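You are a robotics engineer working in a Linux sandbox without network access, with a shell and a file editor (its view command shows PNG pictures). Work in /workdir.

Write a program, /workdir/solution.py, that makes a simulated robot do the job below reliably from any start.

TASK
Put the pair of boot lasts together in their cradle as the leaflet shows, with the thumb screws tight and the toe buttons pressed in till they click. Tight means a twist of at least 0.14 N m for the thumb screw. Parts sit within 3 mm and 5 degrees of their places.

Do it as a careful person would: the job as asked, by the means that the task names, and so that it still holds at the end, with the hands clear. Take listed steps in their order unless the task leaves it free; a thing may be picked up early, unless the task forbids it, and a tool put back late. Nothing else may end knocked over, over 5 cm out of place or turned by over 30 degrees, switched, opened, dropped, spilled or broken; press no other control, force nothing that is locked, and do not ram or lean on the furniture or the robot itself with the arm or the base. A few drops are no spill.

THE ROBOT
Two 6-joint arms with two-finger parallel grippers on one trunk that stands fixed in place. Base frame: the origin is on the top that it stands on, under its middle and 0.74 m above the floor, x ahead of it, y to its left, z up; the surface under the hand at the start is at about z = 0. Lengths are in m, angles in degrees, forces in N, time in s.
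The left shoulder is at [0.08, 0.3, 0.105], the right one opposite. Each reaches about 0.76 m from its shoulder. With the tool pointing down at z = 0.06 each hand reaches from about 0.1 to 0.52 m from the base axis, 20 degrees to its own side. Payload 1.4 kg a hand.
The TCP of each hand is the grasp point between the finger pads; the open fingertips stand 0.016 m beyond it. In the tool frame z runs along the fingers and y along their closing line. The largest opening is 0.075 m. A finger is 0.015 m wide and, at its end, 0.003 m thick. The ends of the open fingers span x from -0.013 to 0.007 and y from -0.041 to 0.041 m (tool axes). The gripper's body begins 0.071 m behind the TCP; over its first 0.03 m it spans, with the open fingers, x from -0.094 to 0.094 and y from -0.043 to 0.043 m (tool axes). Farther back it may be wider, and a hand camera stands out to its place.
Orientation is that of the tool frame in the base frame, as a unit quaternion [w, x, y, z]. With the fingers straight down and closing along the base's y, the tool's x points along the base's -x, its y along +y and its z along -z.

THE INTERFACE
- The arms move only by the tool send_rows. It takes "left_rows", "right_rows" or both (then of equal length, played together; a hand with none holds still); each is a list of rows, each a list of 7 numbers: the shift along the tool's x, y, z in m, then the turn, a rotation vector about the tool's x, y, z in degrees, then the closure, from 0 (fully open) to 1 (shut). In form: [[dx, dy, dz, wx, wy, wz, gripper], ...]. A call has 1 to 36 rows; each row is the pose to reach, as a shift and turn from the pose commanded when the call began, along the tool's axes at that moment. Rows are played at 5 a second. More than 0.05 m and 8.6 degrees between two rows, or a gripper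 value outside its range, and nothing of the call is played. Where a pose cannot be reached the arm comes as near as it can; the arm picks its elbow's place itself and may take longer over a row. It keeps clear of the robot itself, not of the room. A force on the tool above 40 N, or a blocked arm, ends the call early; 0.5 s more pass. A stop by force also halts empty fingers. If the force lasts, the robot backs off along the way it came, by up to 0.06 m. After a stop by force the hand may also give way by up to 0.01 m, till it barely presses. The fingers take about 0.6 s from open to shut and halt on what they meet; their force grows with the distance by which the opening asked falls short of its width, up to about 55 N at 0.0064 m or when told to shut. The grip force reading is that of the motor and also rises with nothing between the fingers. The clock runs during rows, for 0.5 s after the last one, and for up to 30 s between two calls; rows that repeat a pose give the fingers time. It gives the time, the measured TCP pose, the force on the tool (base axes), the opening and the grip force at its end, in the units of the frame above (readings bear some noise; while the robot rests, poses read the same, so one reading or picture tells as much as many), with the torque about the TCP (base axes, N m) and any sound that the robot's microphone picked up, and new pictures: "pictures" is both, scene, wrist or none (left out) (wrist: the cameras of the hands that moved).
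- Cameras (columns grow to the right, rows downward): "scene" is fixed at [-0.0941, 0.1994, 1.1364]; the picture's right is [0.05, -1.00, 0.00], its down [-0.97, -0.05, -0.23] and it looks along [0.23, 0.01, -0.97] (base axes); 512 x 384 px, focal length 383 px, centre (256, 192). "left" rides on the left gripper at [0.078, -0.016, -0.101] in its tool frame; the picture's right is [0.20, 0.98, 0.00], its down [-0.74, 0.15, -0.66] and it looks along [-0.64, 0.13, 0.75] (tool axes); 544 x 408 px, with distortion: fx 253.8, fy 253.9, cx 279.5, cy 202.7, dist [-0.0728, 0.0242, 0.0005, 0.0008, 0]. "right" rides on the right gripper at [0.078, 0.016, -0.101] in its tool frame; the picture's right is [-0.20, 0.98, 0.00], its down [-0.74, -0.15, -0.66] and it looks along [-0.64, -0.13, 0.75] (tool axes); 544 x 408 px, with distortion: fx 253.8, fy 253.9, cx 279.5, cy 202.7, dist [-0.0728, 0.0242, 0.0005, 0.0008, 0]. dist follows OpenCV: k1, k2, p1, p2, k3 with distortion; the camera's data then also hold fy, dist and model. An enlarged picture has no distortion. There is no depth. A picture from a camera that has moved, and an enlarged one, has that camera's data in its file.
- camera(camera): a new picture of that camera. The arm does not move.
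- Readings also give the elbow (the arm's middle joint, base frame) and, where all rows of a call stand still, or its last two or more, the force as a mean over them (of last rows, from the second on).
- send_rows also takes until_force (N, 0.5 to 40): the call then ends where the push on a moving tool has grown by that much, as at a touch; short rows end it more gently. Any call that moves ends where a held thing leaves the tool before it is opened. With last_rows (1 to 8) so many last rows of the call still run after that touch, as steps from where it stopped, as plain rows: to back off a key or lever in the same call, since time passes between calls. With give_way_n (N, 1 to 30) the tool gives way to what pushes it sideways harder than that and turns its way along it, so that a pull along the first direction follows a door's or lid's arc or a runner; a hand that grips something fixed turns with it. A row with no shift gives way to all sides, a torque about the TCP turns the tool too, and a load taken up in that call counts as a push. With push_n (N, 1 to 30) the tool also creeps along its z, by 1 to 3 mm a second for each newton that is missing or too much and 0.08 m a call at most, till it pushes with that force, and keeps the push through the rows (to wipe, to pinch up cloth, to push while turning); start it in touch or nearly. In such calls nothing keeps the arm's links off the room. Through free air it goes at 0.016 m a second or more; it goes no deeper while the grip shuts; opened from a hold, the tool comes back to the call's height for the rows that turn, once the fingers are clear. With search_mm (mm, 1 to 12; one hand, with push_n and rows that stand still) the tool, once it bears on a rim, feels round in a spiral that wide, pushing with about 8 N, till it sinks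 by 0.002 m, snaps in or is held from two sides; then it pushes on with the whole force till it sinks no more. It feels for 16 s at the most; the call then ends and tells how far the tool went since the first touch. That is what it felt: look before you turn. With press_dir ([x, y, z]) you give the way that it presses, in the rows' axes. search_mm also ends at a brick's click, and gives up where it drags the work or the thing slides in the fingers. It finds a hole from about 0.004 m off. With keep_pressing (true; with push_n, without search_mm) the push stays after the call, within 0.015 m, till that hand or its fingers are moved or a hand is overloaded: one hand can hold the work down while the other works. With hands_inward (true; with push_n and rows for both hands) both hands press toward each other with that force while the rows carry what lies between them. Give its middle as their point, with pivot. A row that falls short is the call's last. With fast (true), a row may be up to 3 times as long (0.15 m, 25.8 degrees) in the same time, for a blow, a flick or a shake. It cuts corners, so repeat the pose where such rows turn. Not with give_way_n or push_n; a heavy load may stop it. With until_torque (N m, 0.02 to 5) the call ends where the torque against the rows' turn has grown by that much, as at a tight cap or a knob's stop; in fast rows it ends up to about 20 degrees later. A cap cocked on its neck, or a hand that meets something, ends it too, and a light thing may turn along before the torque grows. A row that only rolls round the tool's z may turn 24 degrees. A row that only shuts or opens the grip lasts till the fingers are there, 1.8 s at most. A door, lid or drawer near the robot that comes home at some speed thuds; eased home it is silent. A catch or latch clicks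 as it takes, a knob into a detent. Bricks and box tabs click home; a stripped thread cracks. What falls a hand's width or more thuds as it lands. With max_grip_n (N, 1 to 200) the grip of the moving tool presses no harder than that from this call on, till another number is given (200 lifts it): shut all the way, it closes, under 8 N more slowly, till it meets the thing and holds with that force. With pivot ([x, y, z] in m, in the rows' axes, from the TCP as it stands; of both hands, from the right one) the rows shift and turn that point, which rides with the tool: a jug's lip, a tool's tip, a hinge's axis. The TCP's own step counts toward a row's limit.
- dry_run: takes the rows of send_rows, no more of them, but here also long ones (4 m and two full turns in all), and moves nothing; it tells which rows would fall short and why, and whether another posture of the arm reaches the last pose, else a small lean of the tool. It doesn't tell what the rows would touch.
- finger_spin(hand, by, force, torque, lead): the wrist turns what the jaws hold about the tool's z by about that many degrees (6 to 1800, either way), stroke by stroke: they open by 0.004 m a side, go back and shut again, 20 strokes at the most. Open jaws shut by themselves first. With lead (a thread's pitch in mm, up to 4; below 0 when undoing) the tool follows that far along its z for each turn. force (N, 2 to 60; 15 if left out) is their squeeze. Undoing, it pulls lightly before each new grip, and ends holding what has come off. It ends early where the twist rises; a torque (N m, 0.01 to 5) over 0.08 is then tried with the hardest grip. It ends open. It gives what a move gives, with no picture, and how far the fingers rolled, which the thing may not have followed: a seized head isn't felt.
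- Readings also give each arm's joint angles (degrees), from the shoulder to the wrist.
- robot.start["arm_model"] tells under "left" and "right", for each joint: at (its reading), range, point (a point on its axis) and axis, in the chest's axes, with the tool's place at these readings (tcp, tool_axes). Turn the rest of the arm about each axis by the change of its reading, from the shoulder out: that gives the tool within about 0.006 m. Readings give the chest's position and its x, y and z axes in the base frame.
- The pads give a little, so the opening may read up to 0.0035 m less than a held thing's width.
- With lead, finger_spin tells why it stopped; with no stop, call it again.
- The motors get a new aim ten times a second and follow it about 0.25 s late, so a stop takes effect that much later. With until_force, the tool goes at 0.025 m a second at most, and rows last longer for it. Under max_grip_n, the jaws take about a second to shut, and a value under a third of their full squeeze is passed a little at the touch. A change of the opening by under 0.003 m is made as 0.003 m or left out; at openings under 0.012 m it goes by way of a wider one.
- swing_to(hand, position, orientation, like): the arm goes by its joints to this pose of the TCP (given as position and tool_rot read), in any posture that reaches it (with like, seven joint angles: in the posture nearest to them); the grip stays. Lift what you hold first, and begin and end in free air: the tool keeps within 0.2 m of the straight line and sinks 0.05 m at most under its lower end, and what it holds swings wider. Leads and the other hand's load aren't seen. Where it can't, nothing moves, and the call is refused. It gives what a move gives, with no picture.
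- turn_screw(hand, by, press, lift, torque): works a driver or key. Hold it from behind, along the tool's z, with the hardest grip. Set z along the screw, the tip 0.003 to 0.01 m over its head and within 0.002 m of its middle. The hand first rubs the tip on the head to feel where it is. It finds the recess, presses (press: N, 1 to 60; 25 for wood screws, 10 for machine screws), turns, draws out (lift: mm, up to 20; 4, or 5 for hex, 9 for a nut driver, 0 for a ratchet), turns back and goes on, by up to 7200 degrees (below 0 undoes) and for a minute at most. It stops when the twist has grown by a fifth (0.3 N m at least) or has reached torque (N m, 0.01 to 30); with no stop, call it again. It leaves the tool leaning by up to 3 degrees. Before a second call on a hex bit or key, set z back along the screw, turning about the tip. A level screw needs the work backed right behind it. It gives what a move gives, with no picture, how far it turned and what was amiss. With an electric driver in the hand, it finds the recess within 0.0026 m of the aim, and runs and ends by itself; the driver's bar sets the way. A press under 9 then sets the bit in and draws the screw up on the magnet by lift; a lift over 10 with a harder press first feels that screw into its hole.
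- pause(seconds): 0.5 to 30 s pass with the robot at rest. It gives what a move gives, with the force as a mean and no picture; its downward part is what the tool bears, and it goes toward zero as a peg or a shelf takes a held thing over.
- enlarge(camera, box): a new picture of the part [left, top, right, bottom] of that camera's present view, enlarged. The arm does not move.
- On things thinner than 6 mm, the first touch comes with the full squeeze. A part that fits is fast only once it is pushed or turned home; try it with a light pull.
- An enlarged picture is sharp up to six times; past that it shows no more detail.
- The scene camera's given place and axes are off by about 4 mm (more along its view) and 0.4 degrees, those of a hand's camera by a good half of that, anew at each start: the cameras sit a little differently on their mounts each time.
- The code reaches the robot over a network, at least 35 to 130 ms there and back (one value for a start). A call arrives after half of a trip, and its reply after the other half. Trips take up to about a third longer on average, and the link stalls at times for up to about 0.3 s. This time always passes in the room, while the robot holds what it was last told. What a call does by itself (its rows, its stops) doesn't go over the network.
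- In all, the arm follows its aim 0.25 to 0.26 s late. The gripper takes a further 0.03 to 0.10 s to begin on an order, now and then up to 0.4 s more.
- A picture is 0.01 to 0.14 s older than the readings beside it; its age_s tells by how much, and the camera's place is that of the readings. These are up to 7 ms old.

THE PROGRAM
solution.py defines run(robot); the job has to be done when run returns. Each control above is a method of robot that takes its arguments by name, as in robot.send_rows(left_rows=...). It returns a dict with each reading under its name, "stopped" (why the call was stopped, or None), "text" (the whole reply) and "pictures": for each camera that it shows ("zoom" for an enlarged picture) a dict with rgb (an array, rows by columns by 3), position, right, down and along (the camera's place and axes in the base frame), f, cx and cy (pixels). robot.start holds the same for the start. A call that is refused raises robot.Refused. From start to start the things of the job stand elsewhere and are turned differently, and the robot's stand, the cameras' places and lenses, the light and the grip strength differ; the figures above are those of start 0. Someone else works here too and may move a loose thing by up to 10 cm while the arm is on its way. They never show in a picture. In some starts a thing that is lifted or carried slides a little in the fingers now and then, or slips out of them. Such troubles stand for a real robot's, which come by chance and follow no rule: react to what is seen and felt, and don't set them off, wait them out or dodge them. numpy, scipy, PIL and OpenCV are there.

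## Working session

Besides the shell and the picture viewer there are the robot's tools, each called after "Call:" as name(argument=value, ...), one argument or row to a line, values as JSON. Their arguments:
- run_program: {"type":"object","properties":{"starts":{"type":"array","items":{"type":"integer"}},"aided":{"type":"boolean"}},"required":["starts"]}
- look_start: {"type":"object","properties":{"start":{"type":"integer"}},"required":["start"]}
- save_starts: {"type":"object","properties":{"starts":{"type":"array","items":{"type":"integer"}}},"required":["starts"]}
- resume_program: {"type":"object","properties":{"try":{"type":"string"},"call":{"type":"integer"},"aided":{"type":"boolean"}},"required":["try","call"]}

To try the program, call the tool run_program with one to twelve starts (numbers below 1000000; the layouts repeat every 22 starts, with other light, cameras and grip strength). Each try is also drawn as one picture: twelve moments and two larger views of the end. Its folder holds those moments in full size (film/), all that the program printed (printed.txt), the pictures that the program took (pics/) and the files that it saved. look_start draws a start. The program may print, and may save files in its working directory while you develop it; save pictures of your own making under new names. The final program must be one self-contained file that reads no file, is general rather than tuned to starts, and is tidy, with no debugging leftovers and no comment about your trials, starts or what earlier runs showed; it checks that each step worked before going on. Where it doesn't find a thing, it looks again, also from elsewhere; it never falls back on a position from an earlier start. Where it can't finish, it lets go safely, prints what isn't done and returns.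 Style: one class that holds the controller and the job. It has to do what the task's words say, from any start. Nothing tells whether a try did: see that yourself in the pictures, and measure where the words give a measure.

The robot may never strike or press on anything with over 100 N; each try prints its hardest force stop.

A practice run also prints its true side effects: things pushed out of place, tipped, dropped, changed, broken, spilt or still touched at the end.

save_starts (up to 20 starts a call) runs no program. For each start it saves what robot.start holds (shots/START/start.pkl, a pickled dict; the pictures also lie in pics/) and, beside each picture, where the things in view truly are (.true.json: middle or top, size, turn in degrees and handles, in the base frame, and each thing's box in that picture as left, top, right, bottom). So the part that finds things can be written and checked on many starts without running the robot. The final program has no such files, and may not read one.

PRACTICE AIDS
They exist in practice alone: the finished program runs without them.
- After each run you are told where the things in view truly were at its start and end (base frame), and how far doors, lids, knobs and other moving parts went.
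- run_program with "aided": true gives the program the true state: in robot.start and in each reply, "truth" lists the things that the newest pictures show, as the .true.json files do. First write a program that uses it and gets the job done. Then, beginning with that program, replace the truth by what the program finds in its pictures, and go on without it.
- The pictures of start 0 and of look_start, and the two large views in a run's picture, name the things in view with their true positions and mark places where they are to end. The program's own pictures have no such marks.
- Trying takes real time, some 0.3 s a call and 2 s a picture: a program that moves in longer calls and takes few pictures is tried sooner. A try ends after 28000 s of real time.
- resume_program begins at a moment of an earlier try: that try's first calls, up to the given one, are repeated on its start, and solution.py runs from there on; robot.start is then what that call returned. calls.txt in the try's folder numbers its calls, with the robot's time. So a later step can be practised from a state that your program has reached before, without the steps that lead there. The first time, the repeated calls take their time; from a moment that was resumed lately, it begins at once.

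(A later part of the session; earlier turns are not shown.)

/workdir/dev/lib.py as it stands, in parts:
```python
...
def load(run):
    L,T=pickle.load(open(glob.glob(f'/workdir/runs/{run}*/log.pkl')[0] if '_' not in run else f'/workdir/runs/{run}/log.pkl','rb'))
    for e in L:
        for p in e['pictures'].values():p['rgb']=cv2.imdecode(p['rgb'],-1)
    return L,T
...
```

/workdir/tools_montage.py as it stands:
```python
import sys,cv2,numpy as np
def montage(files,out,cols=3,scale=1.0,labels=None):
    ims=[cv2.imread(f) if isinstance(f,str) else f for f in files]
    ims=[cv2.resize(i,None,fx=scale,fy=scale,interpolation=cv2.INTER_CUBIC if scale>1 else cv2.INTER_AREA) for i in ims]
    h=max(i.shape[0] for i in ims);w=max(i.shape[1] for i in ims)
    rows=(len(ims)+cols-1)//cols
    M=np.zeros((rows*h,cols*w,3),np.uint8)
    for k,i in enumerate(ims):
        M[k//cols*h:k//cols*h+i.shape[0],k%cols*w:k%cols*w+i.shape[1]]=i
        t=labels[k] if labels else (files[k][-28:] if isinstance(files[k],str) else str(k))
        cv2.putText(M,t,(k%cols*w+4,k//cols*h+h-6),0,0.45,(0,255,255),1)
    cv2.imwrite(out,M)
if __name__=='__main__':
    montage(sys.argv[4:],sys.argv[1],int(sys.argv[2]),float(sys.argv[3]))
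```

```bash
cd /workdir; cat src/g_plan.py src/h_handle.py
```

```text
    # ------------------------------------------------------------------------------- planning

    def last_frame(self, kind, side):
        """The frame of a last as its seated block of that kind has it, or else as the cradle has it."""
        for part in self.pair(kind):
            if part.side == side and part.seated:
                return part.pose @ shift(*np.negative(ORIGINS[kind]) * MM)
        return self.cradle.pose @ shift(*np.r_[HEEL_IN_CRADLE, POCKET_FLOOR] * [MM, -side * MM, MM]) @ turn(Z, 180)

    def seat(self, part):
        """Where a part belongs, given how the parts before it lie."""
        handling = HANDLING[part.kind]
        place, mark = (apply(self.last_frame(kind, part.side), np.array([[along * MM, 0, 0]]))[0]
                       for kind, along in (handling.by, handling.toward))
        heading = turn(Z, np.degrees(np.arctan2(place[1] - mark[1], place[0] - mark[0])))
        return shift(*place) @ heading @ shift(*np.subtract(ORIGINS[part.kind], (handling.by[1], 0, 0)) * MM)

    def stance_costs(self, arm, room, tools, handling, exact, rise):
        """How awkward it is to have the tool at each pose, back from it and above it; infinite if it can't be.

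        Up to the exact height the tool has to keep its direction; farther off it may lean.
        """
        flat = tools.reshape(-1, 4, 4)
        spheres = hand_spheres(arm.side, handling.opening * MM)
        needed = np.r_[leeway(spheres), [0.011] * sum(map(len, ARM_SPHERES.values()))]
        spare, slack = np.where(flat[:, 2, 2] < -0.2, 99.0, -99), np.ones(len(flat))
        for up, back in dict.fromkeys([(0, 0), (exact, 0), (rise, 0), (0, handling.back)]):
            live = np.flatnonzero((spare > 3) & (slack > 0))
            there = shift(0, 0, up * MM) @ flat[live] @ shift(0, 0, -back * MM)
            postures = self.postures(arm, self.leaned(arm, there) if up > exact or back else there)
            spare[live] = np.minimum(spare[live], self.within_limits(arm, postures))
            live, postures = live[spare[live] > 3], postures[spare[live] > 3]
            gaps = self.gaps(arm, postures, room, spheres) - needed
            slack[live] = np.minimum(slack[live], gaps.min(1))
        costs = 1.5 * np.exp(-abs(slack) / 0.003) + 2 * np.exp(-abs(spare - 3) / 5) + 0.6 * (1 + flat[:, 2, 2])
        return np.where((spare > 3) & (slack > 0), costs, np.inf).reshape(tools.shape[:-2])

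    def table_costs(self, arm, room, part, poses, grasps):
        """The cost of taking or leaving a part in each pose with each grasp."""
        return self.stance_costs(arm, room, poses[..., None, :, :] @ grasps, HANDLING[part.kind], 0, LIFT)

    def seating_costs(self, arm, room, part, grasps):
        """The cost of seating a part in each of its attitudes with each grasp."""
        handling, (attitudes, dislikes) = HANDLING[part.kind], attitudes_of(part)
        low = handling.stages[-1][2] + 2.5
        tools = (self.seat(part) @ shift(0, 0, low * MM) @ attitudes)[:, None] @ grasps
        costs = self.stance_costs(arm, room, tools, handling, *(handling.approach[i][2] - low for i in (-1, 0)))
        return costs + dislikes[:, None] + blindness(part, grasps)

    def spare_places(self, part):
        """Poses in which a part may be set down on clear table, and how cramped each is."""
        free = self.clear[0] & ~footprint(self.standing_points(part))
        free = cv2.distanceTransform(free.astype(np.uint8), cv2.DIST_L2, 3) * CELL
        spots = PLACES[(free[cells_under(PLACES)] > 0.03) & (PLACES[:, 0] < 0.5)]
        tilt = RESTS[part.kind][0][0] if part.kind in RESTS else 0
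        yaws = turn(Z, [0] if part.kind == 'thimble' else np.arange(0, 360, 15))
        places = (pose(position=spots + [0, 0, HANDLING[part.kind].height * MM])[:, None] @ yaws).reshape(-1, 4, 4)
        places = self.random.permutation(places)[:8000] @ turn(Y, tilt)
        margins = free[cells_under(apply(places, part.shape.sparse))].min(1)
        chosen = np.flatnonzero(margins > 0.015)[:120 if part.kind == 'thimble' else 1200]
        places, cramped = places[chosen], 2 * np.exp((0.015 - margins[chosen]) / 0.02)
        return places, cramped + 3 * ramp(places[:, 0, 3], 0.15, 0) + norm((places - self.world_pose(part))[:, :2, 3])

    def plan(self, part, aside=False):
        """The next move of a part: an arm, a grasp, and a place to set it down, or none if it goes to its seat.

        A part that no grasp can take straight to its seat is set down where one can. Gives None if it can't be had.
        """
        room, options, moves = self.room(without=part), [], []
        spins = spins_of(part, part.pose[None], 15)[0]
        for arm in self.arms:
            picks = self.table_costs(arm, room, part, spins, part.grasps)
            extra = part.dislikes + 0.7 * (arm is not self.busy)
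            option = Record(arm=arm, pick=picks.min(0) + extra, extra=extra,
                            seat=self.seating_costs(arm, room, part, part.grasps).min(0),
                            grasps=inverse(part.pose) @ spins[picks.argmin(0)] @ part.grasps)
            best = np.argmin(option.pick + option.seat)
            options.append(option)
            if not aside:
                moves.append(Record(cost=(option.pick + option.seat)[best], arm=arm, grasp=option.grasps[best], place=None))
        if min([move.cost for move in moves], default=np.inf) > 6:
            moves += self.detours(part, room, options)
        move = min(moves, key=lambda move: move.cost, default=None)
        return move if move and np.isfinite(move.cost) else None

    def detours(self, part, room, options):
        """For each arm the best move that sets a part down, counting in the move that will then seat it."""
        places, cramped = self.spare_places(part)
        if len(places) == 0:
            return []
        spins = spins_of(part, places, 15 if part.kind == 'thimble' else 180)

        def through(arm, costs):
            spheres = hand_spheres(arm.side, HANDLING[part.kind].opening * MM)
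            heights = apply(spins[0][:, None] @ part.grasps, spheres[:, :3])[..., 2] - spheres[:, 3]
            usable = (heights - leeway(spheres) > 0).all(-1).any(0) & np.isfinite(costs)
            cheapest = np.flatnonzero(usable)[np.argsort(costs[usable])[:12]]
            table = np.full((len(places), len(costs)), np.inf)
            table[:, cheapest] = self.table_costs(arm, room, part, spins, part.grasps[cheapest]).min(1)
            return table + costs

        onward = np.min([through(option.arm, option.seat + option.extra).min(1) for option in options], 0)
        moves = []
        for option in options:
            costs = through(option.arm, option.pick) + (1 + cramped + np.minimum(onward, 30))[:, None]
            place, grasp = np.unravel_index(costs.argmin(), costs.shape)
            moves.append(Record(cost=costs.min(), arm=option.arm, grasp=option.grasps[grasp], place=places[place]))
        return moves

    # ------------------------------------------------------------------------------- handling

    def inspect(self, arm, part, others=(), marks=np.zeros((0, 3))):
        """Measure a part closely, together with other things and marks near it; false if it doesn't show."""
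        view = self.observe(arm)
        if part.pose is None:
            return False
        if part.name not in view.seen:
            fit = self.measure(view, part, *((3, 7) if part.holder else (7, 7)))
            if self.convincing(view, part, fit) and fit.share > 0.5:
                self.loosen(part, 5, 7)
                self.absorb(view, part, fit)
                view.seen.append(part.name)
        close = part.kind in PROFILES and self.zoom(view, np.r_[apply(self.world_pose(part), part.shape.sparse), marks])
        return part.name in view.seen + (self.track(close, [part, *others]) if close else []) and part.pose is not None

    def miss(self, arm, goal, points):
        """How far points given in the tool frame are from where the goal puts them; height counts for less."""
        return norm((apply(self.tool(arm), points) - apply(goal, points)) * [1, 1, 0.6]).max()

    def settle(self, arm, goal, points, tolerance, tries=3):
        """Steer to a pose, and again till the readings tell that the points have got there."""
        for _ in range(tries):
            if self.miss(arm, goal, points) > tolerance and not self.steer(arm, goal):
                return False
        return True

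    def reach(self, arm, goal):
        """Travel to a tool pose, leaning the tool where the arm needs that."""
        posture_there = self.postures(arm, self.leaned(arm, goal[None])[0])
        return self.within_limits(arm, posture_there) > 0 and self.travel(arm, posture_there)

    def withdraw(self, arm, back=0.0, up=0.0):
        """Move the tool back along its fingers or straight up by so many millimetres."""
        goal = shift(0, 0, up * MM) @ self.tool(arm) @ shift(0, 0, -back * MM)
        return self.steer(arm, self.leaned(arm, goal[None]), 0.07, 0.4)

    def lose(self, part):
        """Give up what was known of a part's place, and have the table round it searched anew."""
        if part.holder:
            part.holder.held = None
        part.pose, part.holder, part.seated, part.done, self.views = None, None, False, False, []

    def approach(self, arm, part, grasp, opening, back):
        """Bring the fingers by sight to a grasp on a part; false if the part isn't where it was thought."""
        thought = part.pose
        self.set_opening(arm, min(arm.opening, opening * MM))
        if not self.reach(arm, part.pose @ grasp @ shift(0, 0, -back * MM)):
            return False
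        self.set_opening(arm, opening * MM)
        if not part.seated:
            self.loosen(part, (1.5, 1.5, 0.2), (0.1, 0.1, 2))
        seen = self.inspect(arm, part)
        if not seen and part.pose is not None and self.withdraw(arm, up=LIFT):
            seen = self.inspect(arm, part)
            self.withdraw(arm, up=-LIFT * seen)
        if not seen:
            self.lose(part)
            return False
        if norm(apply(part.pose, part.shape.sparse) - apply(thought, part.shape.sparse)).max() > 0.01:
            return False
        if self.steer(arm, self.leaned(arm, (part.pose @ grasp @ shift(0, 0, -0.02))[None])):
            self.inspect(arm, part)
            if part.pose is not None and self.settle(arm, part.pose @ grasp, np.array([[0, 0, 0.014]]),
                                                     (1.5 if part.kind in BLOCKS else 0.9) * MM):
                return True
        self.withdraw(arm, back)
        return False

    def pick(self, arm, part, grasp):
        """Take a part and lift it; false if the fingers didn't get it."""
        handling = HANDLING[part.kind]
        if not self.approach(arm, part, grasp, handling.opening, handling.back):
            return False
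        held = inverse(self.tool(arm)) @ part.pose
        self.set_opening(arm, 0.0)
        self.log('closed', part.name, arm.opening, to_twist(grasp @ held))
        if arm.opening < (0.003 if part.kind in BLOCKS else 0.7 * handling.width * MM):
            self.set_opening(arm, handling.opening * MM)
            self.withdraw(arm, handling.back)
            self.lose(part)
            return False
        if part.kind in BLOCKS:
            self.put(part, held, 2, 2.5, arm)
        else:
            self.put(part, shift(0, -held[1, 3], 0) @ held, (1.2, 0.4, 1.2), (1.5, 9 if part.kind == 'button' else 3, 1.5), arm)
        arm.held, part.seated = part, False
        self.withdraw(arm, up=LIFT)
        return self.still_held(arm)

    def still_held(self, arm):
        """Whether the fingers still feel the part that they took; if not, it has to be found again."""
        if arm.held and arm.opening < 0.003:
            self.lose(arm.held)
        return arm.held is not None

    def let_go(self, arm):
        """Open the fingers round the held part, draw them back and look at it; false if it doesn't show."""
        part, handling = arm.held, HANDLING[arm.held.kind]
        place = self.world_pose(part)
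        self.steer(arm, self.tool(arm), learn=0)
        self.set_opening(arm, handling.opening * MM)
        arm.held = None
        self.put(part, place, 1.5, 2)
        self.withdraw(arm, handling.back)

    def set_down(self, arm, part, places):
        """Leave the held part on the table, at whichever of these places the arm can best do that."""
        poses = spins_of(part, places, 15).reshape(-1, 4, 4)
        costs = self.table_costs(arm, self.room(arm), part, poses, inverse(part.pose)[None])[:, 0]
        place = poses[costs.argmin()]
        if not np.isfinite(costs.min()) or not self.reach(arm, shift(0, 0, LIFT * MM) @ place @ inverse(part.pose)):
            return False
        self.loosen(part, 0.7, 1.5)
        self.inspect(arm, part)
        for height in (7, 0.5):
            if self.still_held(arm):
                self.steer(arm, shift(0, 0, height * MM) @ place @ inverse(part.pose), learn=0.6 * (height > 1))
        if self.still_held(arm):
            self.let_go(arm)
            level_place = shift(*part.pose[:2, 3], place[2, 3]) @ pose(place[:3, :3])
            self.put(part, level_place, (2, 2, 0.3), (0.2, 0.2, 3) if part.kind in BLOCKS else (1, 1, 8))
            if not self.inspect(arm, part):
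                self.lose(part)
        return True

    def insert(self, arm, part):
        """Carry the held part to its seat, aim it by sight and lower it in; false if it is still in the hand."""
        handling = HANDLING[part.kind]
        costs = self.seating_costs(arm, self.room(arm), part, inverse(part.pose)[None])[:, 0]
        attitude = attitudes_of(part)[0][costs.argmin()]

        def goal(offset):
            return self.seat(part) @ shift(*np.multiply(offset, MM)) @ attitude @ inverse(part.pose)

        if not np.isfinite(costs.min()) or not self.reach(arm, goal(handling.approach[0])):
            return False
        below = [thing for thing in self.known() if thing.seated and thing.side == part.side or thing is self.cradle]
        for attempt in range(5):
            self.loosen(part, 0.5, 1)
            for offset in handling.approach[1:] * (attempt == 0) + handling.approach[-1:] * 2:
                marks = apply(self.seat(part), circle(0, 0, part.shape.points[:, 2].min() / MM + handling.depth, 14) * MM)
                seen = self.inspect(arm, part, below, marks) if self.still_held(arm) else False
                if not self.still_held(arm):
                    return True
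                points = apply(part.pose, part.shape.sparse[part.shape.sparse[:, 2] < part.shape.sparse[:, 2].min() + 0.005])
                self.log('aim', part.name, seen, round(self.miss(arm, goal(offset), points) / MM, 1))
                self.settle(arm, goal(offset), points, 0.7 * MM)
            if self.lower(arm, part, goal):
                self.let_go(arm)
                return True
            self.steer(arm, goal(handling.approach[-1]), learn=0)
        return False

    def lower(self, arm, part, goal):
        """Lower the held part stage by stage; false where it stays above a stage."""
        for offset in HANDLING[part.kind].stages:
            self.steer(arm, goal(offset), 0.025, 0)
            if not self.still_held(arm):
                return False
            short = (self.tool(arm)[2, 3] - goal(offset)[2, 3]) / MM + min(offset[2], 0)
            self.log('stage', offset, to_twist(inverse(self.seat(part)) @ self.world_pose(part)) / np.r_[[MM] * 3, [DEGREE] * 3])
            if short > 2.5:
                return False
        return True

    def check_seated(self, arm, part):
        """Look whether a part that was let go lies in its seat."""
        seat = self.seat(part)
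        if part.kind in PROFILES:
            lift = HANDLING[part.kind].proud
            self.put(part, seat @ shift(0, 0, lift * MM), (0.7, 0.7, 3), 2)
        seen = self.inspect(arm, part)
        if not seen:
            self.lose(part)
            return False
        off = inverse(self.seat(part)) @ part.pose
        tilt = np.degrees(np.arccos(min(1, off[2, 2])))
        self.log('seated?', part.name, to_twist(off) / np.r_[[MM] * 3, [DEGREE] * 3])
        part.seated = norm(off[:2, 3]) < 3 * MM and off[2, 3] < (2 + 2 * HANDLING[part.kind].proud) * MM and tilt < (
            2 if part.kind in BLOCKS else 12)
        if part.seated and part.kind in BLOCKS:
            self.put(part, level(part.pose, seat[2, 3]), (0.7, 0.7, 0.2), (0.15, 0.15, 0.7))
        return part.seated

    def stand_over(self, part, spot, sweep, opening):
        """Bring a hand, pointing down, to have a seated part's origin at a spot in its frame; gives the arm or None.

        The hand gets a heading from which it can roll through the sweep.
        """
        room, handling = self.room(without=part), Record(opening=opening, back=25)
        grasps = turn(Z, np.arange(0, 360, 10)) @ DOWN @ shift(*np.negative(spot) * MM)
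        tools = (pose(position=part.pose[:3, 3]) @ grasps)[:, None] @ turn(Z, sweep)
        costs = np.array([self.stance_costs(arm, room, tools, handling, 0, 0).max(1) + 0.7 * (arm is not self.busy)
                          for arm in self.arms])
        if not np.isfinite(costs.min()):
            return None
        arm, heading = np.unravel_index(costs.argmin(), costs.shape)
        arm, part.pose = self.arms[arm], pose(position=part.pose[:3, 3])
        self.employ(arm)
        self.log('over', part.name, arm.name, costs.min(), self.postures(arm, part.pose @ grasps[heading]))
        return arm if self.approach(arm, part, grasps[heading], opening, 40) else None

    def stands_proud(self, arm, part):
        """By how many millimetres a seated turned part is seen to stand above its final place; NaN if it is gone."""
        self.put(part, self.seat(part) @ shift(0, 0, HANDLING[part.kind].proud / 2 * MM), (0.7, 0.7, 2), 1.5)
        below = [thing for thing in self.known() if thing.seated and thing.side == part.side and thing.kind in BLOCKS]
        if not self.inspect(arm, part, below):
            return np.nan
        self.log('proud', part.name, (part.pose[:3, 3] - self.seat(part)[:3, 3]) / MM)
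        return (part.pose[2, 3] - self.seat(part)[2, 3]) / MM

    def tighten(self, screw):
        """Spin a screw down by its head; true if the twist has risen and the head is seen to be down."""
        arm = self.stand_over(screw, (0, 0, 11), np.arange(-60, 61, 30), 30)
        if arm is None:
            return False
        for _ in range(5):
            reply = self.note(self.robot.finger_spin(hand=arm.name, by=1800, force=15, torque=TWIST, lead=PITCH))
            self.log('spin', reply.get('fingers rolled'), reply.get('strokes'), reply['stopped'], self.tool(arm)[:3, 3] / MM)
            if reply['stopped']:
                break
        arm.grip = 1 - min(1, arm.opening / FULL_OPENING)
        self.resync(arm)
        self.withdraw(arm, 20)
        return self.stands_proud(arm, screw) < 2 and 'torque' in (reply['stopped'] or '')

    def press(self, button):
        """Press a button with the shut fingertips; true if it clicks."""
        arm = self.stand_over(button, (1.5, 0, 25), [0], 0)
        if arm is None:
            return False
        reply = self.send(arm, np.stack([arm.command] * 15), push_n=PUSH)
        self.log('press', reply['text'].split('head pan')[-1], self.tool(arm)[:3, 3] / MM, reply['left_wrist_force'])
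        self.resync(arm)
        self.withdraw(arm, 25)
        self.stands_proud(arm, button)
        return 'click' in reply['text']
```

```bash
cd /workdir; cat src/i_job.py; cat dev/rec.py dev/x5.py dev/x4.py dev/l.sh dev/v.py dev/ed.py
```

```text
    # ------------------------------------------------------------------------------- the job

    def find(self, part, near):
        """Search for a missing part, first round a place."""
        distances = norm(PLACES[:, :2] - near[:2])
        self.unsearched = np.maximum(self.unsearched, ramp(distances, 0.2, 0.12))
        self.dismissed = []
        self.search(0.02 + ramp(distances, 0.2, 0.1), lambda: part.pose is not None)
        return part.pose is not None

    def look_round(self, part):
        """Look from close by at whatever seems to hem a part in."""
        spot = part.pose[:3, 3].copy()
        near = layers(ROOM_LEVELS)[:, norm(CELLS[..., :2] - spot[:2]) < 0.13].reshape(-1, 3)
        arm = min(self.arms, key=lambda arm: norm(shoulder(arm.side) - spot) + 0.1 * (arm is not self.busy))
        self.employ(arm)
        self.scan(arm, near, lambda: 0.02 + ~self.clear[:, norm(CELLS[..., :2] - spot[:2]) < 0.13].ravel(), 4, around=spot)

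    def next_move(self, part, aside):
        """Plan a move. If none is good, look closer, and then allow for the map making small things too tall."""
        move = self.plan(part, aside)
        if move is None or move.cost > 12:
            self.look_round(part)
            for self.daring in (0.0, 0.012, 0.026):
                self.clutter = None
                move = self.plan(part, aside) if part.pose is not None else None
                if move:
                    break
        return move

    def advance(self, part, aside=False):
        """Make one move with a part: to its seat if that can be done, else to a better place on the table."""
        self.clutter, self.daring = None, 0.0
        move = self.next_move(part, aside)
        if move and (move.arm is not self.busy or move.arm.sightings < 2):
            self.employ(move.arm)
            move = self.plan(part, aside) if part.pose is not None else None
        self.log('move', part.name, move and (move.arm.name, round(move.cost, 1), move.place is None))
        if move is None:
            return
        arm = move.arm
        self.employ(arm)
        if not self.pick(arm, part, move.grasp):
            return
        self.inspect(arm, part)
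        self.log('in hand', to_twist(move.grasp @ part.pose) / np.r_[[MM] * 3, [DEGREE] * 3])
        if move.place is None and self.insert(arm, part):
            if part.pose is not None:
                self.check_seated(arm, part)
        elif move.place is None or not self.set_down(arm, part, move.place[None]):
            self.set_down(arm, part, self.spare_places(part)[0][:300])

    def in_the_way(self, part):
        local = apply(inverse(self.cradle.pose) @ part.pose, part.shape.points)
        return part.kind in PROFILES and not part.seated and np.all(np.abs(local[:, :2]) < PLATE * MM + 0.012, 1).any()

    def bring(self, part, there, aside=False):
        """Move a part till it is there, finding it again whenever it is lost."""
        near = self.cradle.pose[:3, 3]
        for _ in range(7):
            if part.pose is None and not self.find(part, near):
                return False
            if there():
                return True
            near = part.pose[:3, 3]
            self.advance(part, aside)
            if part.holder:
                return False
        return part.pose is not None and there()

    def complete(self, part):
        """Seat a part, after clearing the cradle for it, and fasten it if it is a screw or a button."""
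        for _ in range(4):
            for other in self.known()[1:] if part.kind in BLOCKS else []:
                if self.in_the_way(other):
                    self.bring(other, lambda: not self.in_the_way(other), aside=True)
            if not self.bring(part, lambda: part.seated):
                return False
            part.done = {'screw': self.tighten, 'button': self.press}.get(part.kind, bool)(part)
            if part.done:
                return True
        return False

    def begin(self):
        for arm in self.arms:
            self.wake(arm)
        if not self.find_cradle():
            return False
        self.search(ramp(np.abs(PLACES[:, 1] - self.cradle.pose[1, 3]), 0.65, 0.45), lambda: not self.missing(COLOURS), 1)
        return True


import pickle, time
np.set_printoptions(precision=3,suppress=True,linewidth=170)
class Rec:
    "logs all calls"
    def __init__(s,robot):
        s.r=robot;s.start=robot.start;s.Refused=robot.Refused;s.log=[];s.tag='';s.truth={};s.lines=[];s.base=0;s.time=0;s.add('start',{},robot.start)
    def add(s,n,kw,r):
        for th in r.get('truth') or []:
            key=[k for k,t in s.truth.items() if t['name']==th['name'] and (np.linalg.norm(np.subtract(t['centre'],th['centre']))<.01 or th['name'] not in('thumb screw','steel thimble','leaflet','black tread block'))]
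            s.truth[key[0] if key else len(s.truth)]=th
        e=dict(r);e['call']=n;e['kw']=kw;e['tag']=s.tag;e.pop('arm_model',None)
        e['pictures']={k:{**p,'rgb':cv2.imencode('.png',p['rgb'])[1]} for k,p in (r.get('pictures') or {}).items()}
        s.log.append(e);s.time=r.get('time',s.time)
    def __getattr__(s,n):
        def f(**kw):
            r=getattr(s.r,n)(**kw);s.add(n,kw,r)
            if r.get('stopped') or 'out of reach' in r['text']:print('STOP',len(s.log)-1,s.tag,r.get('stopped'),[l[:150] for l in r['text'].split('\n') if 'reach' in l][:1])
            return r
        return f
    def save(s): pickle.dump((s.log,list(s.truth.values())),open('log.pkl','wb'));open('lines.txt','w').write('\n'.join(s.lines)+'\n')
def run(robot):
    R=Rec(robot)
    try: go(R)
    finally: R.save()
def fmt(a):
    if isinstance(a,np.ndarray):return '['+' '.join('%.1f'%x if abs(a).max()>1.5 else '%.2f'%x if abs(a).max()>.03 else '%.4f'%x for x in a.ravel())+']'
    if isinstance(a,(float,np.floating)):return '%.3g'%a
    if isinstance(a,(tuple,list)):return '('+' '.join(map(fmt,a))+')'
    return str(a)
def attach(J,R,quiet=()):
    def log(*a):
        line='%d %s'%(len(R.log)-1+R.base,' '.join(map(fmt,a)));R.lines.append(line)
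    J.log=log;J.robot=R
    def absorb(view,thing,fit):
        R.log[-1].setdefault('fits',[]).append((thing.name,project(view,apply(fit.place,fit.points)).astype(np.float16),fit.matched.astype(np.float16)))
        LastAssembler.absorb(J,view,thing,fit)
    J.absorb=absorb
def snap(J,R,name):
    lg=J.__dict__.pop('log',None);ab=J.__dict__.pop('absorb');J.robot=None;v,u=J.views,J.unmapped;J.views=J.unmapped=[]
    pickle.dump(J.__dict__,open('J_%d.pkl'%(len(R.log)-1+R.base),'wb'));J.robot=R;J.log=lg;J.absorb=ab;J.views,J.unmapped=v,u;lg('snap',name,'t',round(R.time))
def restore(R,path):
    J=LastAssembler(R);fresh=J.parts;J.__dict__.update(pickle.load(open(path,'rb')));R.base=int(path.split('_')[-1][:-4]);J.views=[];J.unmapped=[]
    for p,f in zip(J.parts,fresh):p.shape,p.grasps,p.dislikes=f.shape,f.grasps,f.dislikes
    attach(J,R);return J
def go(R):
    J=LastAssembler(R);attach(J,R)
    def tr(tag,p):
        J.zoom(J.photograph(J.busy),apply(J.seat(p),2*p.shape.sparse))
        t=[t for t in R.truth.values() if t['name'].startswith(p.colour+' toe')][0];f=[t for t in R.truth.values() if t['name']==p.name.split()[0]+' forepart'][0]
        W=J.world_pose(p);e=(apply(W,np.array([[0,0,-.0035]]))[0]-apply(J.parts[0].pose,np.array([[.0007,0,.031]]))[0])*1000
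        r=[e for e in R.log if e['call']=='send_rows'][-1]
        J.log('TRUTH',tag,(np.array(t['centre'])-f['centre'])*1000,t.get('tilt'),'est',e,round(np.degrees(np.arccos(W[2,2]))),'F',np.array(r[J.busy.name+'_wrist_force']),r.get('sound',''),r['stopped'])
    for a in J.arms:J.wake(a)
    J.find_cradle();p=J.parts[10];J.search(ramp(np.abs(PLACES[:, 1] - J.cradle.pose[1, 3]), 0.65, 0.45),lambda:p.pose is not None and not J.missing(BLOCKS),1)
    J.complete(J.parts[0]);snap(J,R,'fore')
    def lower(arm,p,goal):
        tr('aim',p)
        for z in (4,0,-5,-10,-17,-25,-33):
            J.steer(arm,goal((0,0,z)),.025,0);tr(z,p)
        J.steer(arm,J.tool(arm),.025,0)
        return True
    J.lower=lower
    J.check_seated=lambda arm,p:(tr('released',p),setattr(p,'seated',True))
    print(J.bring(p,lambda:p.seated))
    print([l for e in R.log for l in e.get('text','').split('\n') if 'sound' in l or 'click' in l])
def go(R):
    J=restore(R,'/workdir/runs/017_start6/J_390.pkl')
    for p in [J.parts[i] for i in (10,8,11,9,6)]:
        ok=J.complete(p);print(p.name,ok,round(R.time));snap(J,R,p.name)
    arm=J.stand_over(p,(0,0,11),np.arange(-60,61,30),30)
    for t in (.25,.4,.6,.9,1.5):
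        r=J.note(R.finger_spin(hand=arm.name,by=360,force=15,lead=1.0,torque=t))
        print(t,r['text'].split('head pan')[-1].split('\n')[1:])
#!/bin/bash
# l.sh run [from [to]] : condensed log
awk -v a=${2:-0} -v b=${3:-99999} '$1+0>=a && $1+0<=b' /workdir/runs/$1/lines.txt | grep -v ' ~ ' | grep -v 'None 0$' | grep -Ev "${X:-^$}" | cut -c1-${W:-120}
"v.py run calls : list calls, montage of their pictures"
from lib import *
L,T=load(sys.argv[1]);ims=[];lab=[];base=int(open(glob.glob(f'/workdir/runs/{sys.argv[1]}*/lines.txt')[0]).readline().split()[0]) if os.environ.get('B') is None else 0
base=int(os.environ.get('B',0))
for i in eval(sys.argv[2]):
    e=L[i-base]
    for p in e['pictures'].values():ims.append(overlay(e,p));lab.append(str(i))
    if 'left_opening' in e and not os.environ.get('Q'):
        h='right' if 'right_rows' in e['kw'] or e['kw'].get('hand')=='right' else 'left';r=e['kw'].get(h+'_rows',[])
        print(i,e['call'][:5],h[0],len(r),'t%.0f'%e['time'],(np.array(e[h+'_position'])*1000).round(1),'F',np.round(e[h+'_wrist_force']),'o%.1f g%.0f'%(e[h+'_opening']*1000,e[h+'_grip_force']),(e['stopped'] or '')[:60],e.get('sound',''))
if os.path.exists('/workdir/tmp/m.png'):os.remove('/workdir/tmp/m.png')
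if ims:montage(ims,'/workdir/tmp/m.png',int(sys.argv[3]) if len(sys.argv)>3 else 4,float(sys.argv[4]) if len(sys.argv)>4 else .62,lab)
def edit(p,*pairs):
    p='/workdir/src/'+p if '/' not in p else p
    s=open(p).read()
    for a,b in pairs:
        assert s.count(a)==1,(p,s.count(a),a)
        s=s.replace(a,b)
    open(p,'w').write(s)
def between(p,a,b,new):
    p='/workdir/src/'+p if '/' not in p else p
    s=open(p).read();i=s.index(a);j=s.index(b,i) if b else len(s);open(p,'w').write(s[:i]+new+s[j:])
def append(p,new):
    open('/workdir/src/'+p,'a').write(new)
```

```bash
cd /workdir/dev; for s in 1 2 18 3; do echo == $s; W=150 ./l.sh 022_start$s | grep -A60 'snap fore' | grep -E 'TRUTH|in hand|closed|move|aim' ; done; cat ../runs/022_start1/printed.txt | tail -20 | cut -c1-250
```

```text
== 1
95 move left button (left 4.3 True)
106 closed left button 0.0124 [0.0003 -0.0004 0.0000 0.0031 0.0002 -0.0052]
109 in hand [0.5 -0.2 0.4 -1.3 -8.2 -0.4]
112 aim left button True 16.7
117 aim left button True 1.6
122 aim left button True 1.2
126 TRUTH aim [-28.0 0.0 18.0] 9 est [-27.5 -2.3 18.1] 0 F [-0.40 0.10 -0.80]  None
129 TRUTH 4 [-28.0 -1.0 10.0] 9 est [-27.8 -1.5 10.7] 0 F [1.50 -0.60 0.60]  None
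132 TRUTH 0 [-27.0 -1.0 6.0] 9 est [-27.2 -2.0 6.6] 0 F [-1.4 0.9 3.3]  None
135 TRUTH -5 [-28.0 -1.0 6.0] 8 est [-25.0 -1.6 6.2] 1 F [-1.5 1.3 5.3]  None
138 TRUTH -10 [-27.0 -1.0 6.0] 7 est [-22.8 -1.5 6.2] 3 F [-2.4 2.0 7.7]  None
141 TRUTH -17 [-27.0 -1.0 7.0] 7 est [-21.2 -2.1 5.2] 3 F [-12.0 4.9 15.7]  None
144 TRUTH -25 [-27.0 -1.0 7.0] 7 est [-21.3 -2.3 4.6] 4 F [-17.3 8.2 21.5]  None
148 TRUTH -33 [-27.0 -1.0 8.0] 6 est [-21.4 -2.9 8.0] 5 F [-1.20 -0.20 0.70]  stopped in row 4 (left hand): the force on the tool passed its limit at 
154 TRUTH released [-27.0 0.0 6.0] 0 est [-21.3 -1.7 8.2] 5 F [0.30 0.20 -0.10]  None
== 2
85 move left button (right 4.8 True)
95 closed left button 0.0125 [0.0002 -0.0004 0.0003 0.0019 -0.0024 0.0020]
98 in hand [0.25 0.19 0.67 0.03 -1.19 0.11]
101 aim left button True 13.6
105 aim left button True 1.1
110 aim left button True 2
114 TRUTH aim [-26.0 1.0 17.0] 10 est [-25.7 1.3 18.8] 8 F [-0.70 -0.40 -0.30]  None
117 TRUTH 4 [-26.0 2.0 13.0] 9 est [-26.2 2.0 14.8] 7 F [0.70 -0.10 0.20]  None
120 TRUTH 0 [-26.0 1.0 13.0] 8 est [-24.6 2.1 14.6] 7 F [-0.4 -0.1 2.4]  None
123 TRUTH -5 [-26.0 1.0 13.0] 8 est [-24.4 1.9 14.4] 6 F [-0.6 -1.2 3.8]  None
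126 TRUTH -10 [-26.0 2.0 13.0] 7 est [-23.1 2.7 14.0] 5 F [-1.6 -0.9 5.5]  None
129 TRUTH -17 [-26.0 1.0 13.0] 5 est [-22.8 3.2 13.4] 4 F [-0.9 -3.0 5.4]  None
132 TRUTH -25 [-26.0 2.0 13.0] 4 est [-21.7 3.4 12.7] 3 F [-2.8 -2.2 7.2]  None
135 TRUTH -33 [-25.0 3.0 13.0] 4 est [-21.3 3.1 12.1] 3 F [-4.2 -2.8 9.2]  None
141 TRUTH released [-32.0 0.0 9.0] 49 est [-20.8 2.7 15.1] 2 F [0.50 -0.70 -0.70]  None
== 18
66 move left button None
74 move left button (left 10.3 False)
83 closed left button 0.0124 [-0.0011 -0.0002 0.0000 0.0011 0.0051 -0.0035]
86 in hand [-1.1 -0.4 1.2 2.4 -10.2 -0.2]
96 move left button (left 4 True)
105 closed left button 0.0124 [-0.0003 0.0005 0.0001 0.0043 0.0015 0.0019]
108 in hand [-0.0 -0.2 0.6 -2.1 -7.1 -0.2]
111 aim left button True 16.2
115 aim left button True 0.4
117 aim left button True 0.4
119 TRUTH aim [-28.0 1.0 19.0] 10 est [-27.3 -0.3 18.7] 0 F [-0.50 -0.60 0.70]  None
122 TRUTH 4 [-27.0 2.0 12.0] 9 est [-26.8 -0.5 11.3] 1 F [-1.6 -0.4 1.2]  None
125 TRUTH 0 [-28.0 3.0 12.0] 9 est [-23.7 0.4 11.7] 1 F [-0.5 0.6 3.6]  None
128 TRUTH -5 [-28.0 2.0 12.0] 9 est [-22.1 -0.6 10.9] 2 F [-0.1 0.4 5.1]  None
131 TRUTH -10 [-26.0 1.0 12.0] 8 est [-20.2 -2.0 10.3] 3 F [-6.9 1.7 10.3]  None
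134 TRUTH -17 [-26.0 2.0 12.0] 7 est [-20.5 -1.7 9.4] 4 F [-11.0 2.8 15.6]  None
137 TRUTH -25 [-24.0 1.0 13.0] 16 est [-18.0 -4.3 8.5] 6 F [-16.0 6.0 18.5]  None
141 TRUTH -33 [-25.0 -6.0 14.0] 17 est [-16.7 -8.7 13.2] 8 F [-3.1 -1.1 3.1]  stopped in row 3 (left hand): the force on the tool passed its limit at 
147 TRUTH released [-31.0 0.0 9.0] 40 est [-16.4 -8.9 13.9] 8 F [0.2 -1.8 -0.9]  None
== 3
108 move left button (right 8.1 False)
119 closed left button 0.0126 [0.0054 -0.0010 0.0021 -0.0017 -0.0018 -0.0013]
122 in hand [4.5 -0.2 2.5 0.1 -0.6 -0.1]
132 move left button (right 3.5 True)
142 closed left button 0.0126 [0.0018 0.0014 0.0009 -0.0025 -0.0015 0.0062]
145 in hand [1.9 0.0 0.7 -0.7 5.7 0.3]
148 aim left button True 15.8
152 aim left button True 1.2
157 aim left button True 0.7
159 TRUTH aim [-28.0 -1.0 18.0] 4 est [-26.6 -1.1 18.1] 7 F [-0.50 -0.70 -1.20]  None
162 TRUTH 4 [-27.0 1.0 12.0] 4 est [-25.5 0.8 11.2] 7 F [0.10 -1.00 0.70]  None
165 TRUTH 0 [-27.0 0.0 6.0] 5 est [-26.0 -0.2 5.8] 7 F [-0.20 0.40 0.20]  None
168 TRUTH -5 [-27.0 0.0 6.0] 4 est [-25.6 0.2 5.3] 7 F [-0.7 0.9 2.6]  None
171 TRUTH -10 [-28.0 1.0 6.0] 4 est [-25.0 0.8 5.1] 7 F [0.2 -0.3 3.7]  None
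174 TRUTH -17 [-28.0 1.0 6.0] 3 est [-24.1 0.5 4.5] 6 F [-0.8 -1.3 5.9]  None
177 TRUTH -25 [-28.0 0.0 5.0] 2 est [-23.9 0.6 3.7] 5 F [-3.6 -1.1 8.0]  None
180 TRUTH -33 [-28.0 0.0 5.0] 1 est [-24.1 0.7 2.9] 5 F [-4.2 -2.0 9.2]  None
186 TRUTH released [-27.0 -1.0 5.0] 5 est [-24.3 -0.4 5.4] 4 F [-1.4 2.6 -3.2]  None
STOP 145  stopped in row 4 (left hand): the force on the tool passed its limit at 50 N (the readings are from after the stop); the commanded pose is now the measured one []
True
[]
```

```bash
cd /workdir/dev; for s in 1 2 9 17; do echo == $s; W=150 ./l.sh 021_start$s | grep -A60 'snap fore' | grep -E 'TRUTH|in hand|closed|move' | head -12; done; python3 v.py 022_start1 'list(range(99,126))' 4 .62 | cut -c1-120
```

```text
== 1
85 move left button (left 4.3 True)
95 closed left button 0.0124 [0.0010 0.0007 0.0000 0.0022 -0.0029 0.0002]
98 in hand [1.9 -0.6 -0.4 -4.7 -13.9 -0.4]
115 TRUTH released [-29.0 -3.0 10.0] 45 0.046
117 TRUTH later [-29.0 -3.0 10.0] 45 0.046
== 2
101 move left button (right 4.8 True)
110 closed left button 0.0125 [-0.0006 0.0005 -0.0005 -0.0010 0.0028 0.0070]
113 in hand [-0.89 0.19 -0.30 0.26 -0.85 0.41]
175 move left button (right 4.9 True)
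184 closed left button 0.0125 [-0.0002 0.0003 0.0007 0.0023 -0.0012 0.0015]
187 in hand [-1.9 0.3 1.2 0.4 -1.0 0.1]
197 move left button (right 3.6 True)
206 closed left button 0.0125 [-0.0004 0.0004 -0.0003 -0.0011 0.0026 0.0003]
209 in hand [0.1 0.2 -0.1 -1.1 -5.9 -0.0]
229 TRUTH released [-25.0 2.0 11.0] 38 0.047
231 TRUTH later [-25.0 2.0 11.0] 38 0.047
== 9
201 move left button (left 7.3 False)
211 closed left button 0.0125 [0.0002 0.0005 0.0002 -0.0037 -0.0026 -0.0014]
214 in hand [1.3 0.2 -2.4 -0.1 -0.5 -0.1]
224 move left button (left 3.5 True)
233 closed left button 0.0125 [0.0003 -0.0000 0.0006 -0.0036 -0.0020 -0.0024]
236 in hand [-0.9 -0.3 1.5 0.7 -2.9 -0.1]
283 move right button (right 8.5 False)
286 move right button (right 8.3 False)
287 move right button (right 8.3 False)
288 move right button (right 8.3 False)
289 move right button (right 8.5 False)
290 move right button (right 8.4 False)
== 17
125 move left button (right 7.7 False)
136 closed left button 0.0123 [-0.0018 -0.0008 0.0000 -0.0035 0.0017 -0.0044]
139 in hand [-2.8 -0.3 -0.3 -0.5 -0.5 -0.3]
149 move left button (right 3.6 True)
159 closed left button 0.0125 [0.0008 0.0004 0.0005 0.0002 -0.0020 0.0022]
162 in hand [2.4 -0.1 1.0 -0.0 -1.5 0.1]
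221 move right button (right 7.6 False)
233 closed right button 0.0125 [-0.0007 -0.0001 0.0004 -0.0004 0.0002 -0.0002]
236 in hand [-0.1 -0.2 -0.4 0.2 -3.1 0.0]
246 move right button (right 3.3 True)
256 closed right button 0.0125 [0.0009 0.0002 0.0004 0.0004 -0.0036 0.0009]
259 in hand [3.2 0.2 0.8 -0.2 -0.0 0.0]
100 send_ l 6 t187 [118.2  27.4  42.9] F [1. 0. 0.] o24.0 g0  
103 send_ l 5 t189 [108.2  14.9  28.6] F [-0.  0.  0.] o24.0 g0  
104 send_ l 3 t190 [111.1  15.9  28.8] F [-0. -0.  0.] o24.0 g0  
105 send_ l 2 t191 [108.9  15.7  30.3] F [0. 0. 1.] o24.0 g0  
106 send_ l 3 t192 [108.1  15.9  30.4] F [-0. -0.  0.] o12.4 g60  
107 send_ l 6 t194 [110.2  17.1  76.4] F [ 0. -0. -0.] o12.4 g60  
110 send_ l 36 t203 [237.  335.2 101.2] F [0. 0. 0.] o12.4 g60  
113 send_ l 6 t205 [235.1 335.9  72.2] F [-1.  1.  1.] o12.4 g60  
114 send_ l 2 t206 [236.8 334.6  74.5] F [-1.  0. -0.] o12.4 g60  
115 send_ l 2 t207 [234.4 336.6  73. ] F [ 1. -1. -1.] o12.4 g60  
118 send_ l 2 t208 [236.7 335.7  73.8] F [-1.  1.  0.] o12.4 g60  
119 send_ l 3 t210 [235.1 335.4  72. ] F [-0. -0.  0.] o12.4 g60  
120 send_ l 2 t210 [235.9 336.3  75.1] F [ 1. -1. -1.] o12.4 g60  
123 send_ l 2 t212 [235.3 336.7  73. ] F [1. 0. 1.] o12.4 g60  
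124 send_ l 2 t213 [235.8 334.8  73.2] F [-0.  0. -1.] o12.4 g60  
```

View /workdir/tmp/m.png

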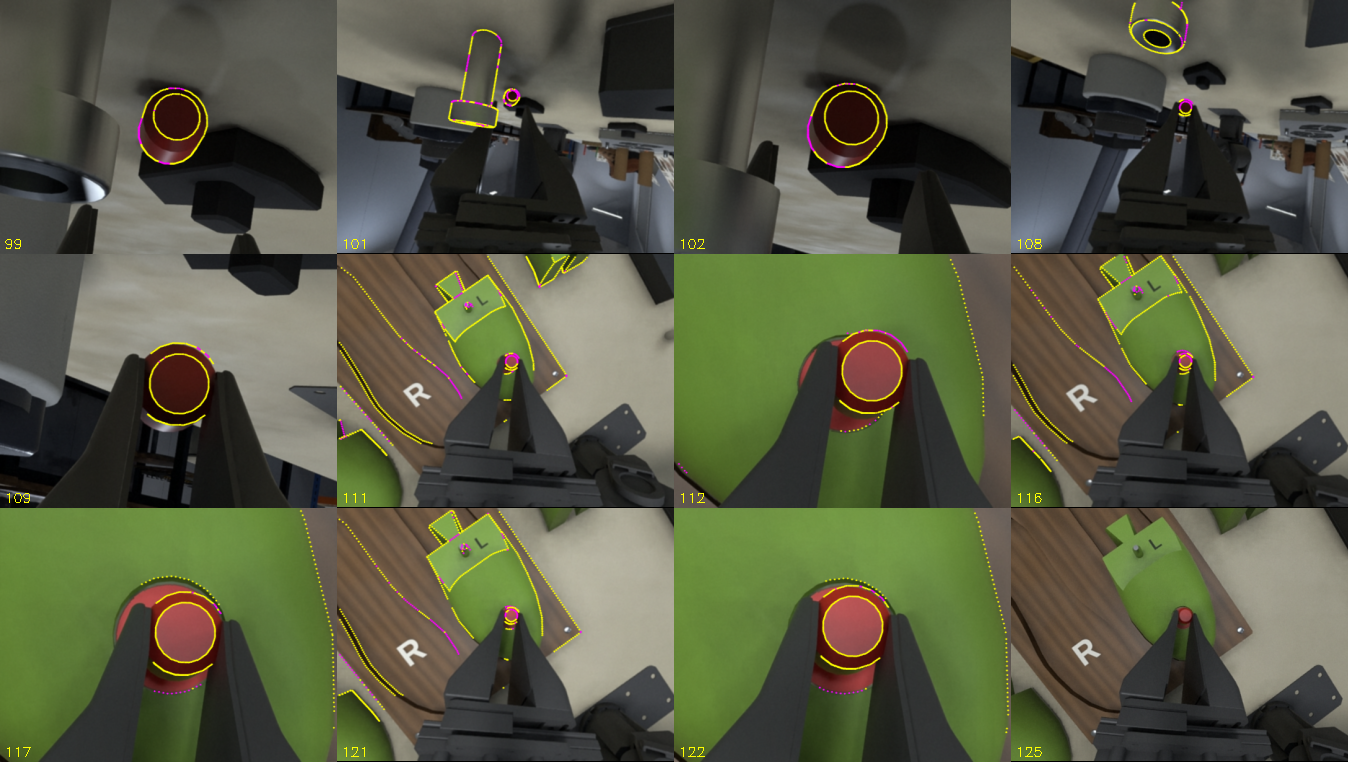

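```bash
cd /workdir/dev; cat > t11.py <<'E'
from lib import *
for run,a,b in (('022_start1',96,127),('022_start18',97,120),('022_start3',133,160),('022_start2',86,115),('021_start1',86,112)):
    L,T=load(run);print(run)
    for i in range(a,b):
        e=L[i]
        for t in e.get('truth') or []:
            if t['name'].startswith('red toe') and e['call']=='camera':
                p=list(e['pictures'].values())[0]
                print(i,e['call'],np.round(np.array(t['centre'])*1000,1),t.get('tilt'),t.get('turn'),{k:v for k,v in t.items() if k not in('name','centre','tilt','turn','box','size')} if i<a+4 else '', 'cam along',np.round(p['along'],2))
E
python3 t11.py
```

```text
022_start1
98 camera [109.  19.   7.] 90 None {'yaw': -131.0, 'foot_top_z': [0.0, 0.014]} cam along [-0.57 -0.82 -0.01]
101 camera [109.  19.   7.] 90 None  cam along [-0.56 -0.83 -0.01]
108 camera [108.  19.  53.] 90 None  cam along [-0.56 -0.83 -0.01]
111 camera [249. 320.  82.] 9 None  cam along [-0.07  0.03 -1.  ]
116 camera [248. 321.  53.] 9 None  cam along [-0.03  0.04 -1.  ]
121 camera [250. 321.  55.] 9 None  cam along [-0.02  0.06 -1.  ]
125 camera [249. 321.  54.] 9 None  cam along [-0.02  0.05 -1.  ]
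022_start18
98 camera [233. 621.   7.] 90 None {'yaw': -59.0, 'foot_top_z': [0.0, 0.014]} cam along [ 0.98 -0.14 -0.13]
101 camera [233. 621.   7.] 90 None  cam along [ 0.98 -0.15 -0.13]
107 camera [233. 623.  52.] 90 None  cam along [ 0.98 -0.13 -0.12]
110 camera [250. 325.  82.] 9 None  cam along [-0.1  -0.04 -0.99]
114 camera [249. 322.  55.] 10 None  cam along [-0.1  -0.03 -0.99]
116 camera [249. 322.  55.] 10 None  cam along [-0.1  -0.03 -0.99]
118 camera [249. 322.  55.] 10 None  cam along [-0.1  -0.03 -0.99]
022_start3
134 camera [198.  36.   7.] 90 None {'yaw': -107.0, 'foot_top_z': [-0.002, 0.016]} cam along [-0.16  0.16 -0.97]
137 camera [198.  36.   7.] 90 None  cam along [-0.13  0.16 -0.98]
144 camera [200.  32.  50.] 91 None  cam along [-0.11  0.14 -0.98]
147 camera [200. 175.  80.] 1 None  cam along [0.99 0.12 0.1 ]
151 camera [201. 172.  54.] 2 None  cam along [0.99 0.13 0.04]
156 camera [200. 171.  54.] 4 None  cam along [0.99 0.12 0.01]
158 camera [200. 171.  54.] 4 None  cam along [0.99 0.12 0.01]
022_start2
88 camera [ 250. -202.    7.] 90 None {'yaw': 97.0, 'foot_top_z': [0.0, 0.014]} cam along [ 0.02  0.94 -0.35]
91 camera [ 250. -202.    7.] 90 None  cam along [ 0.01  0.94 -0.35]
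97 camera [ 253. -201.   53.] 90 None  cam along [ 0.02  0.94 -0.35]
100 camera [256. 118.  73.] 10 None  cam along [ 0.21  0.18 -0.96]
104 camera [252. 122.  51.] 10 None  cam along [ 0.2   0.19 -0.96]
109 camera [253. 123.  55.] 9 None  cam along [ 0.21  0.2  -0.96]
113 camera [252. 122.  53.] 10 None  cam along [ 0.2   0.2  -0.96]
021_start1
88 camera [109.  19.   7.] 90 None {'yaw': -131.0, 'foot_top_z': [0.0, 0.014]} cam along [-0.56 -0.82 -0.13]
91 camera [109.  19.   7.] 90 None  cam along [-0.54 -0.83 -0.14]
97 camera [111.  18.  52.] 90 None  cam along [-0.54 -0.83 -0.14]
100 camera [248. 322.  85.] 16 None  cam along [-0.01  0.05 -1.  ]
105 camera [249. 324.  57.] 16 None  cam along [ 0.01  0.06 -1.  ]
108 camera [248. 324.  58.] 16 None  cam along [ 0.01  0.06 -1.  ]
```

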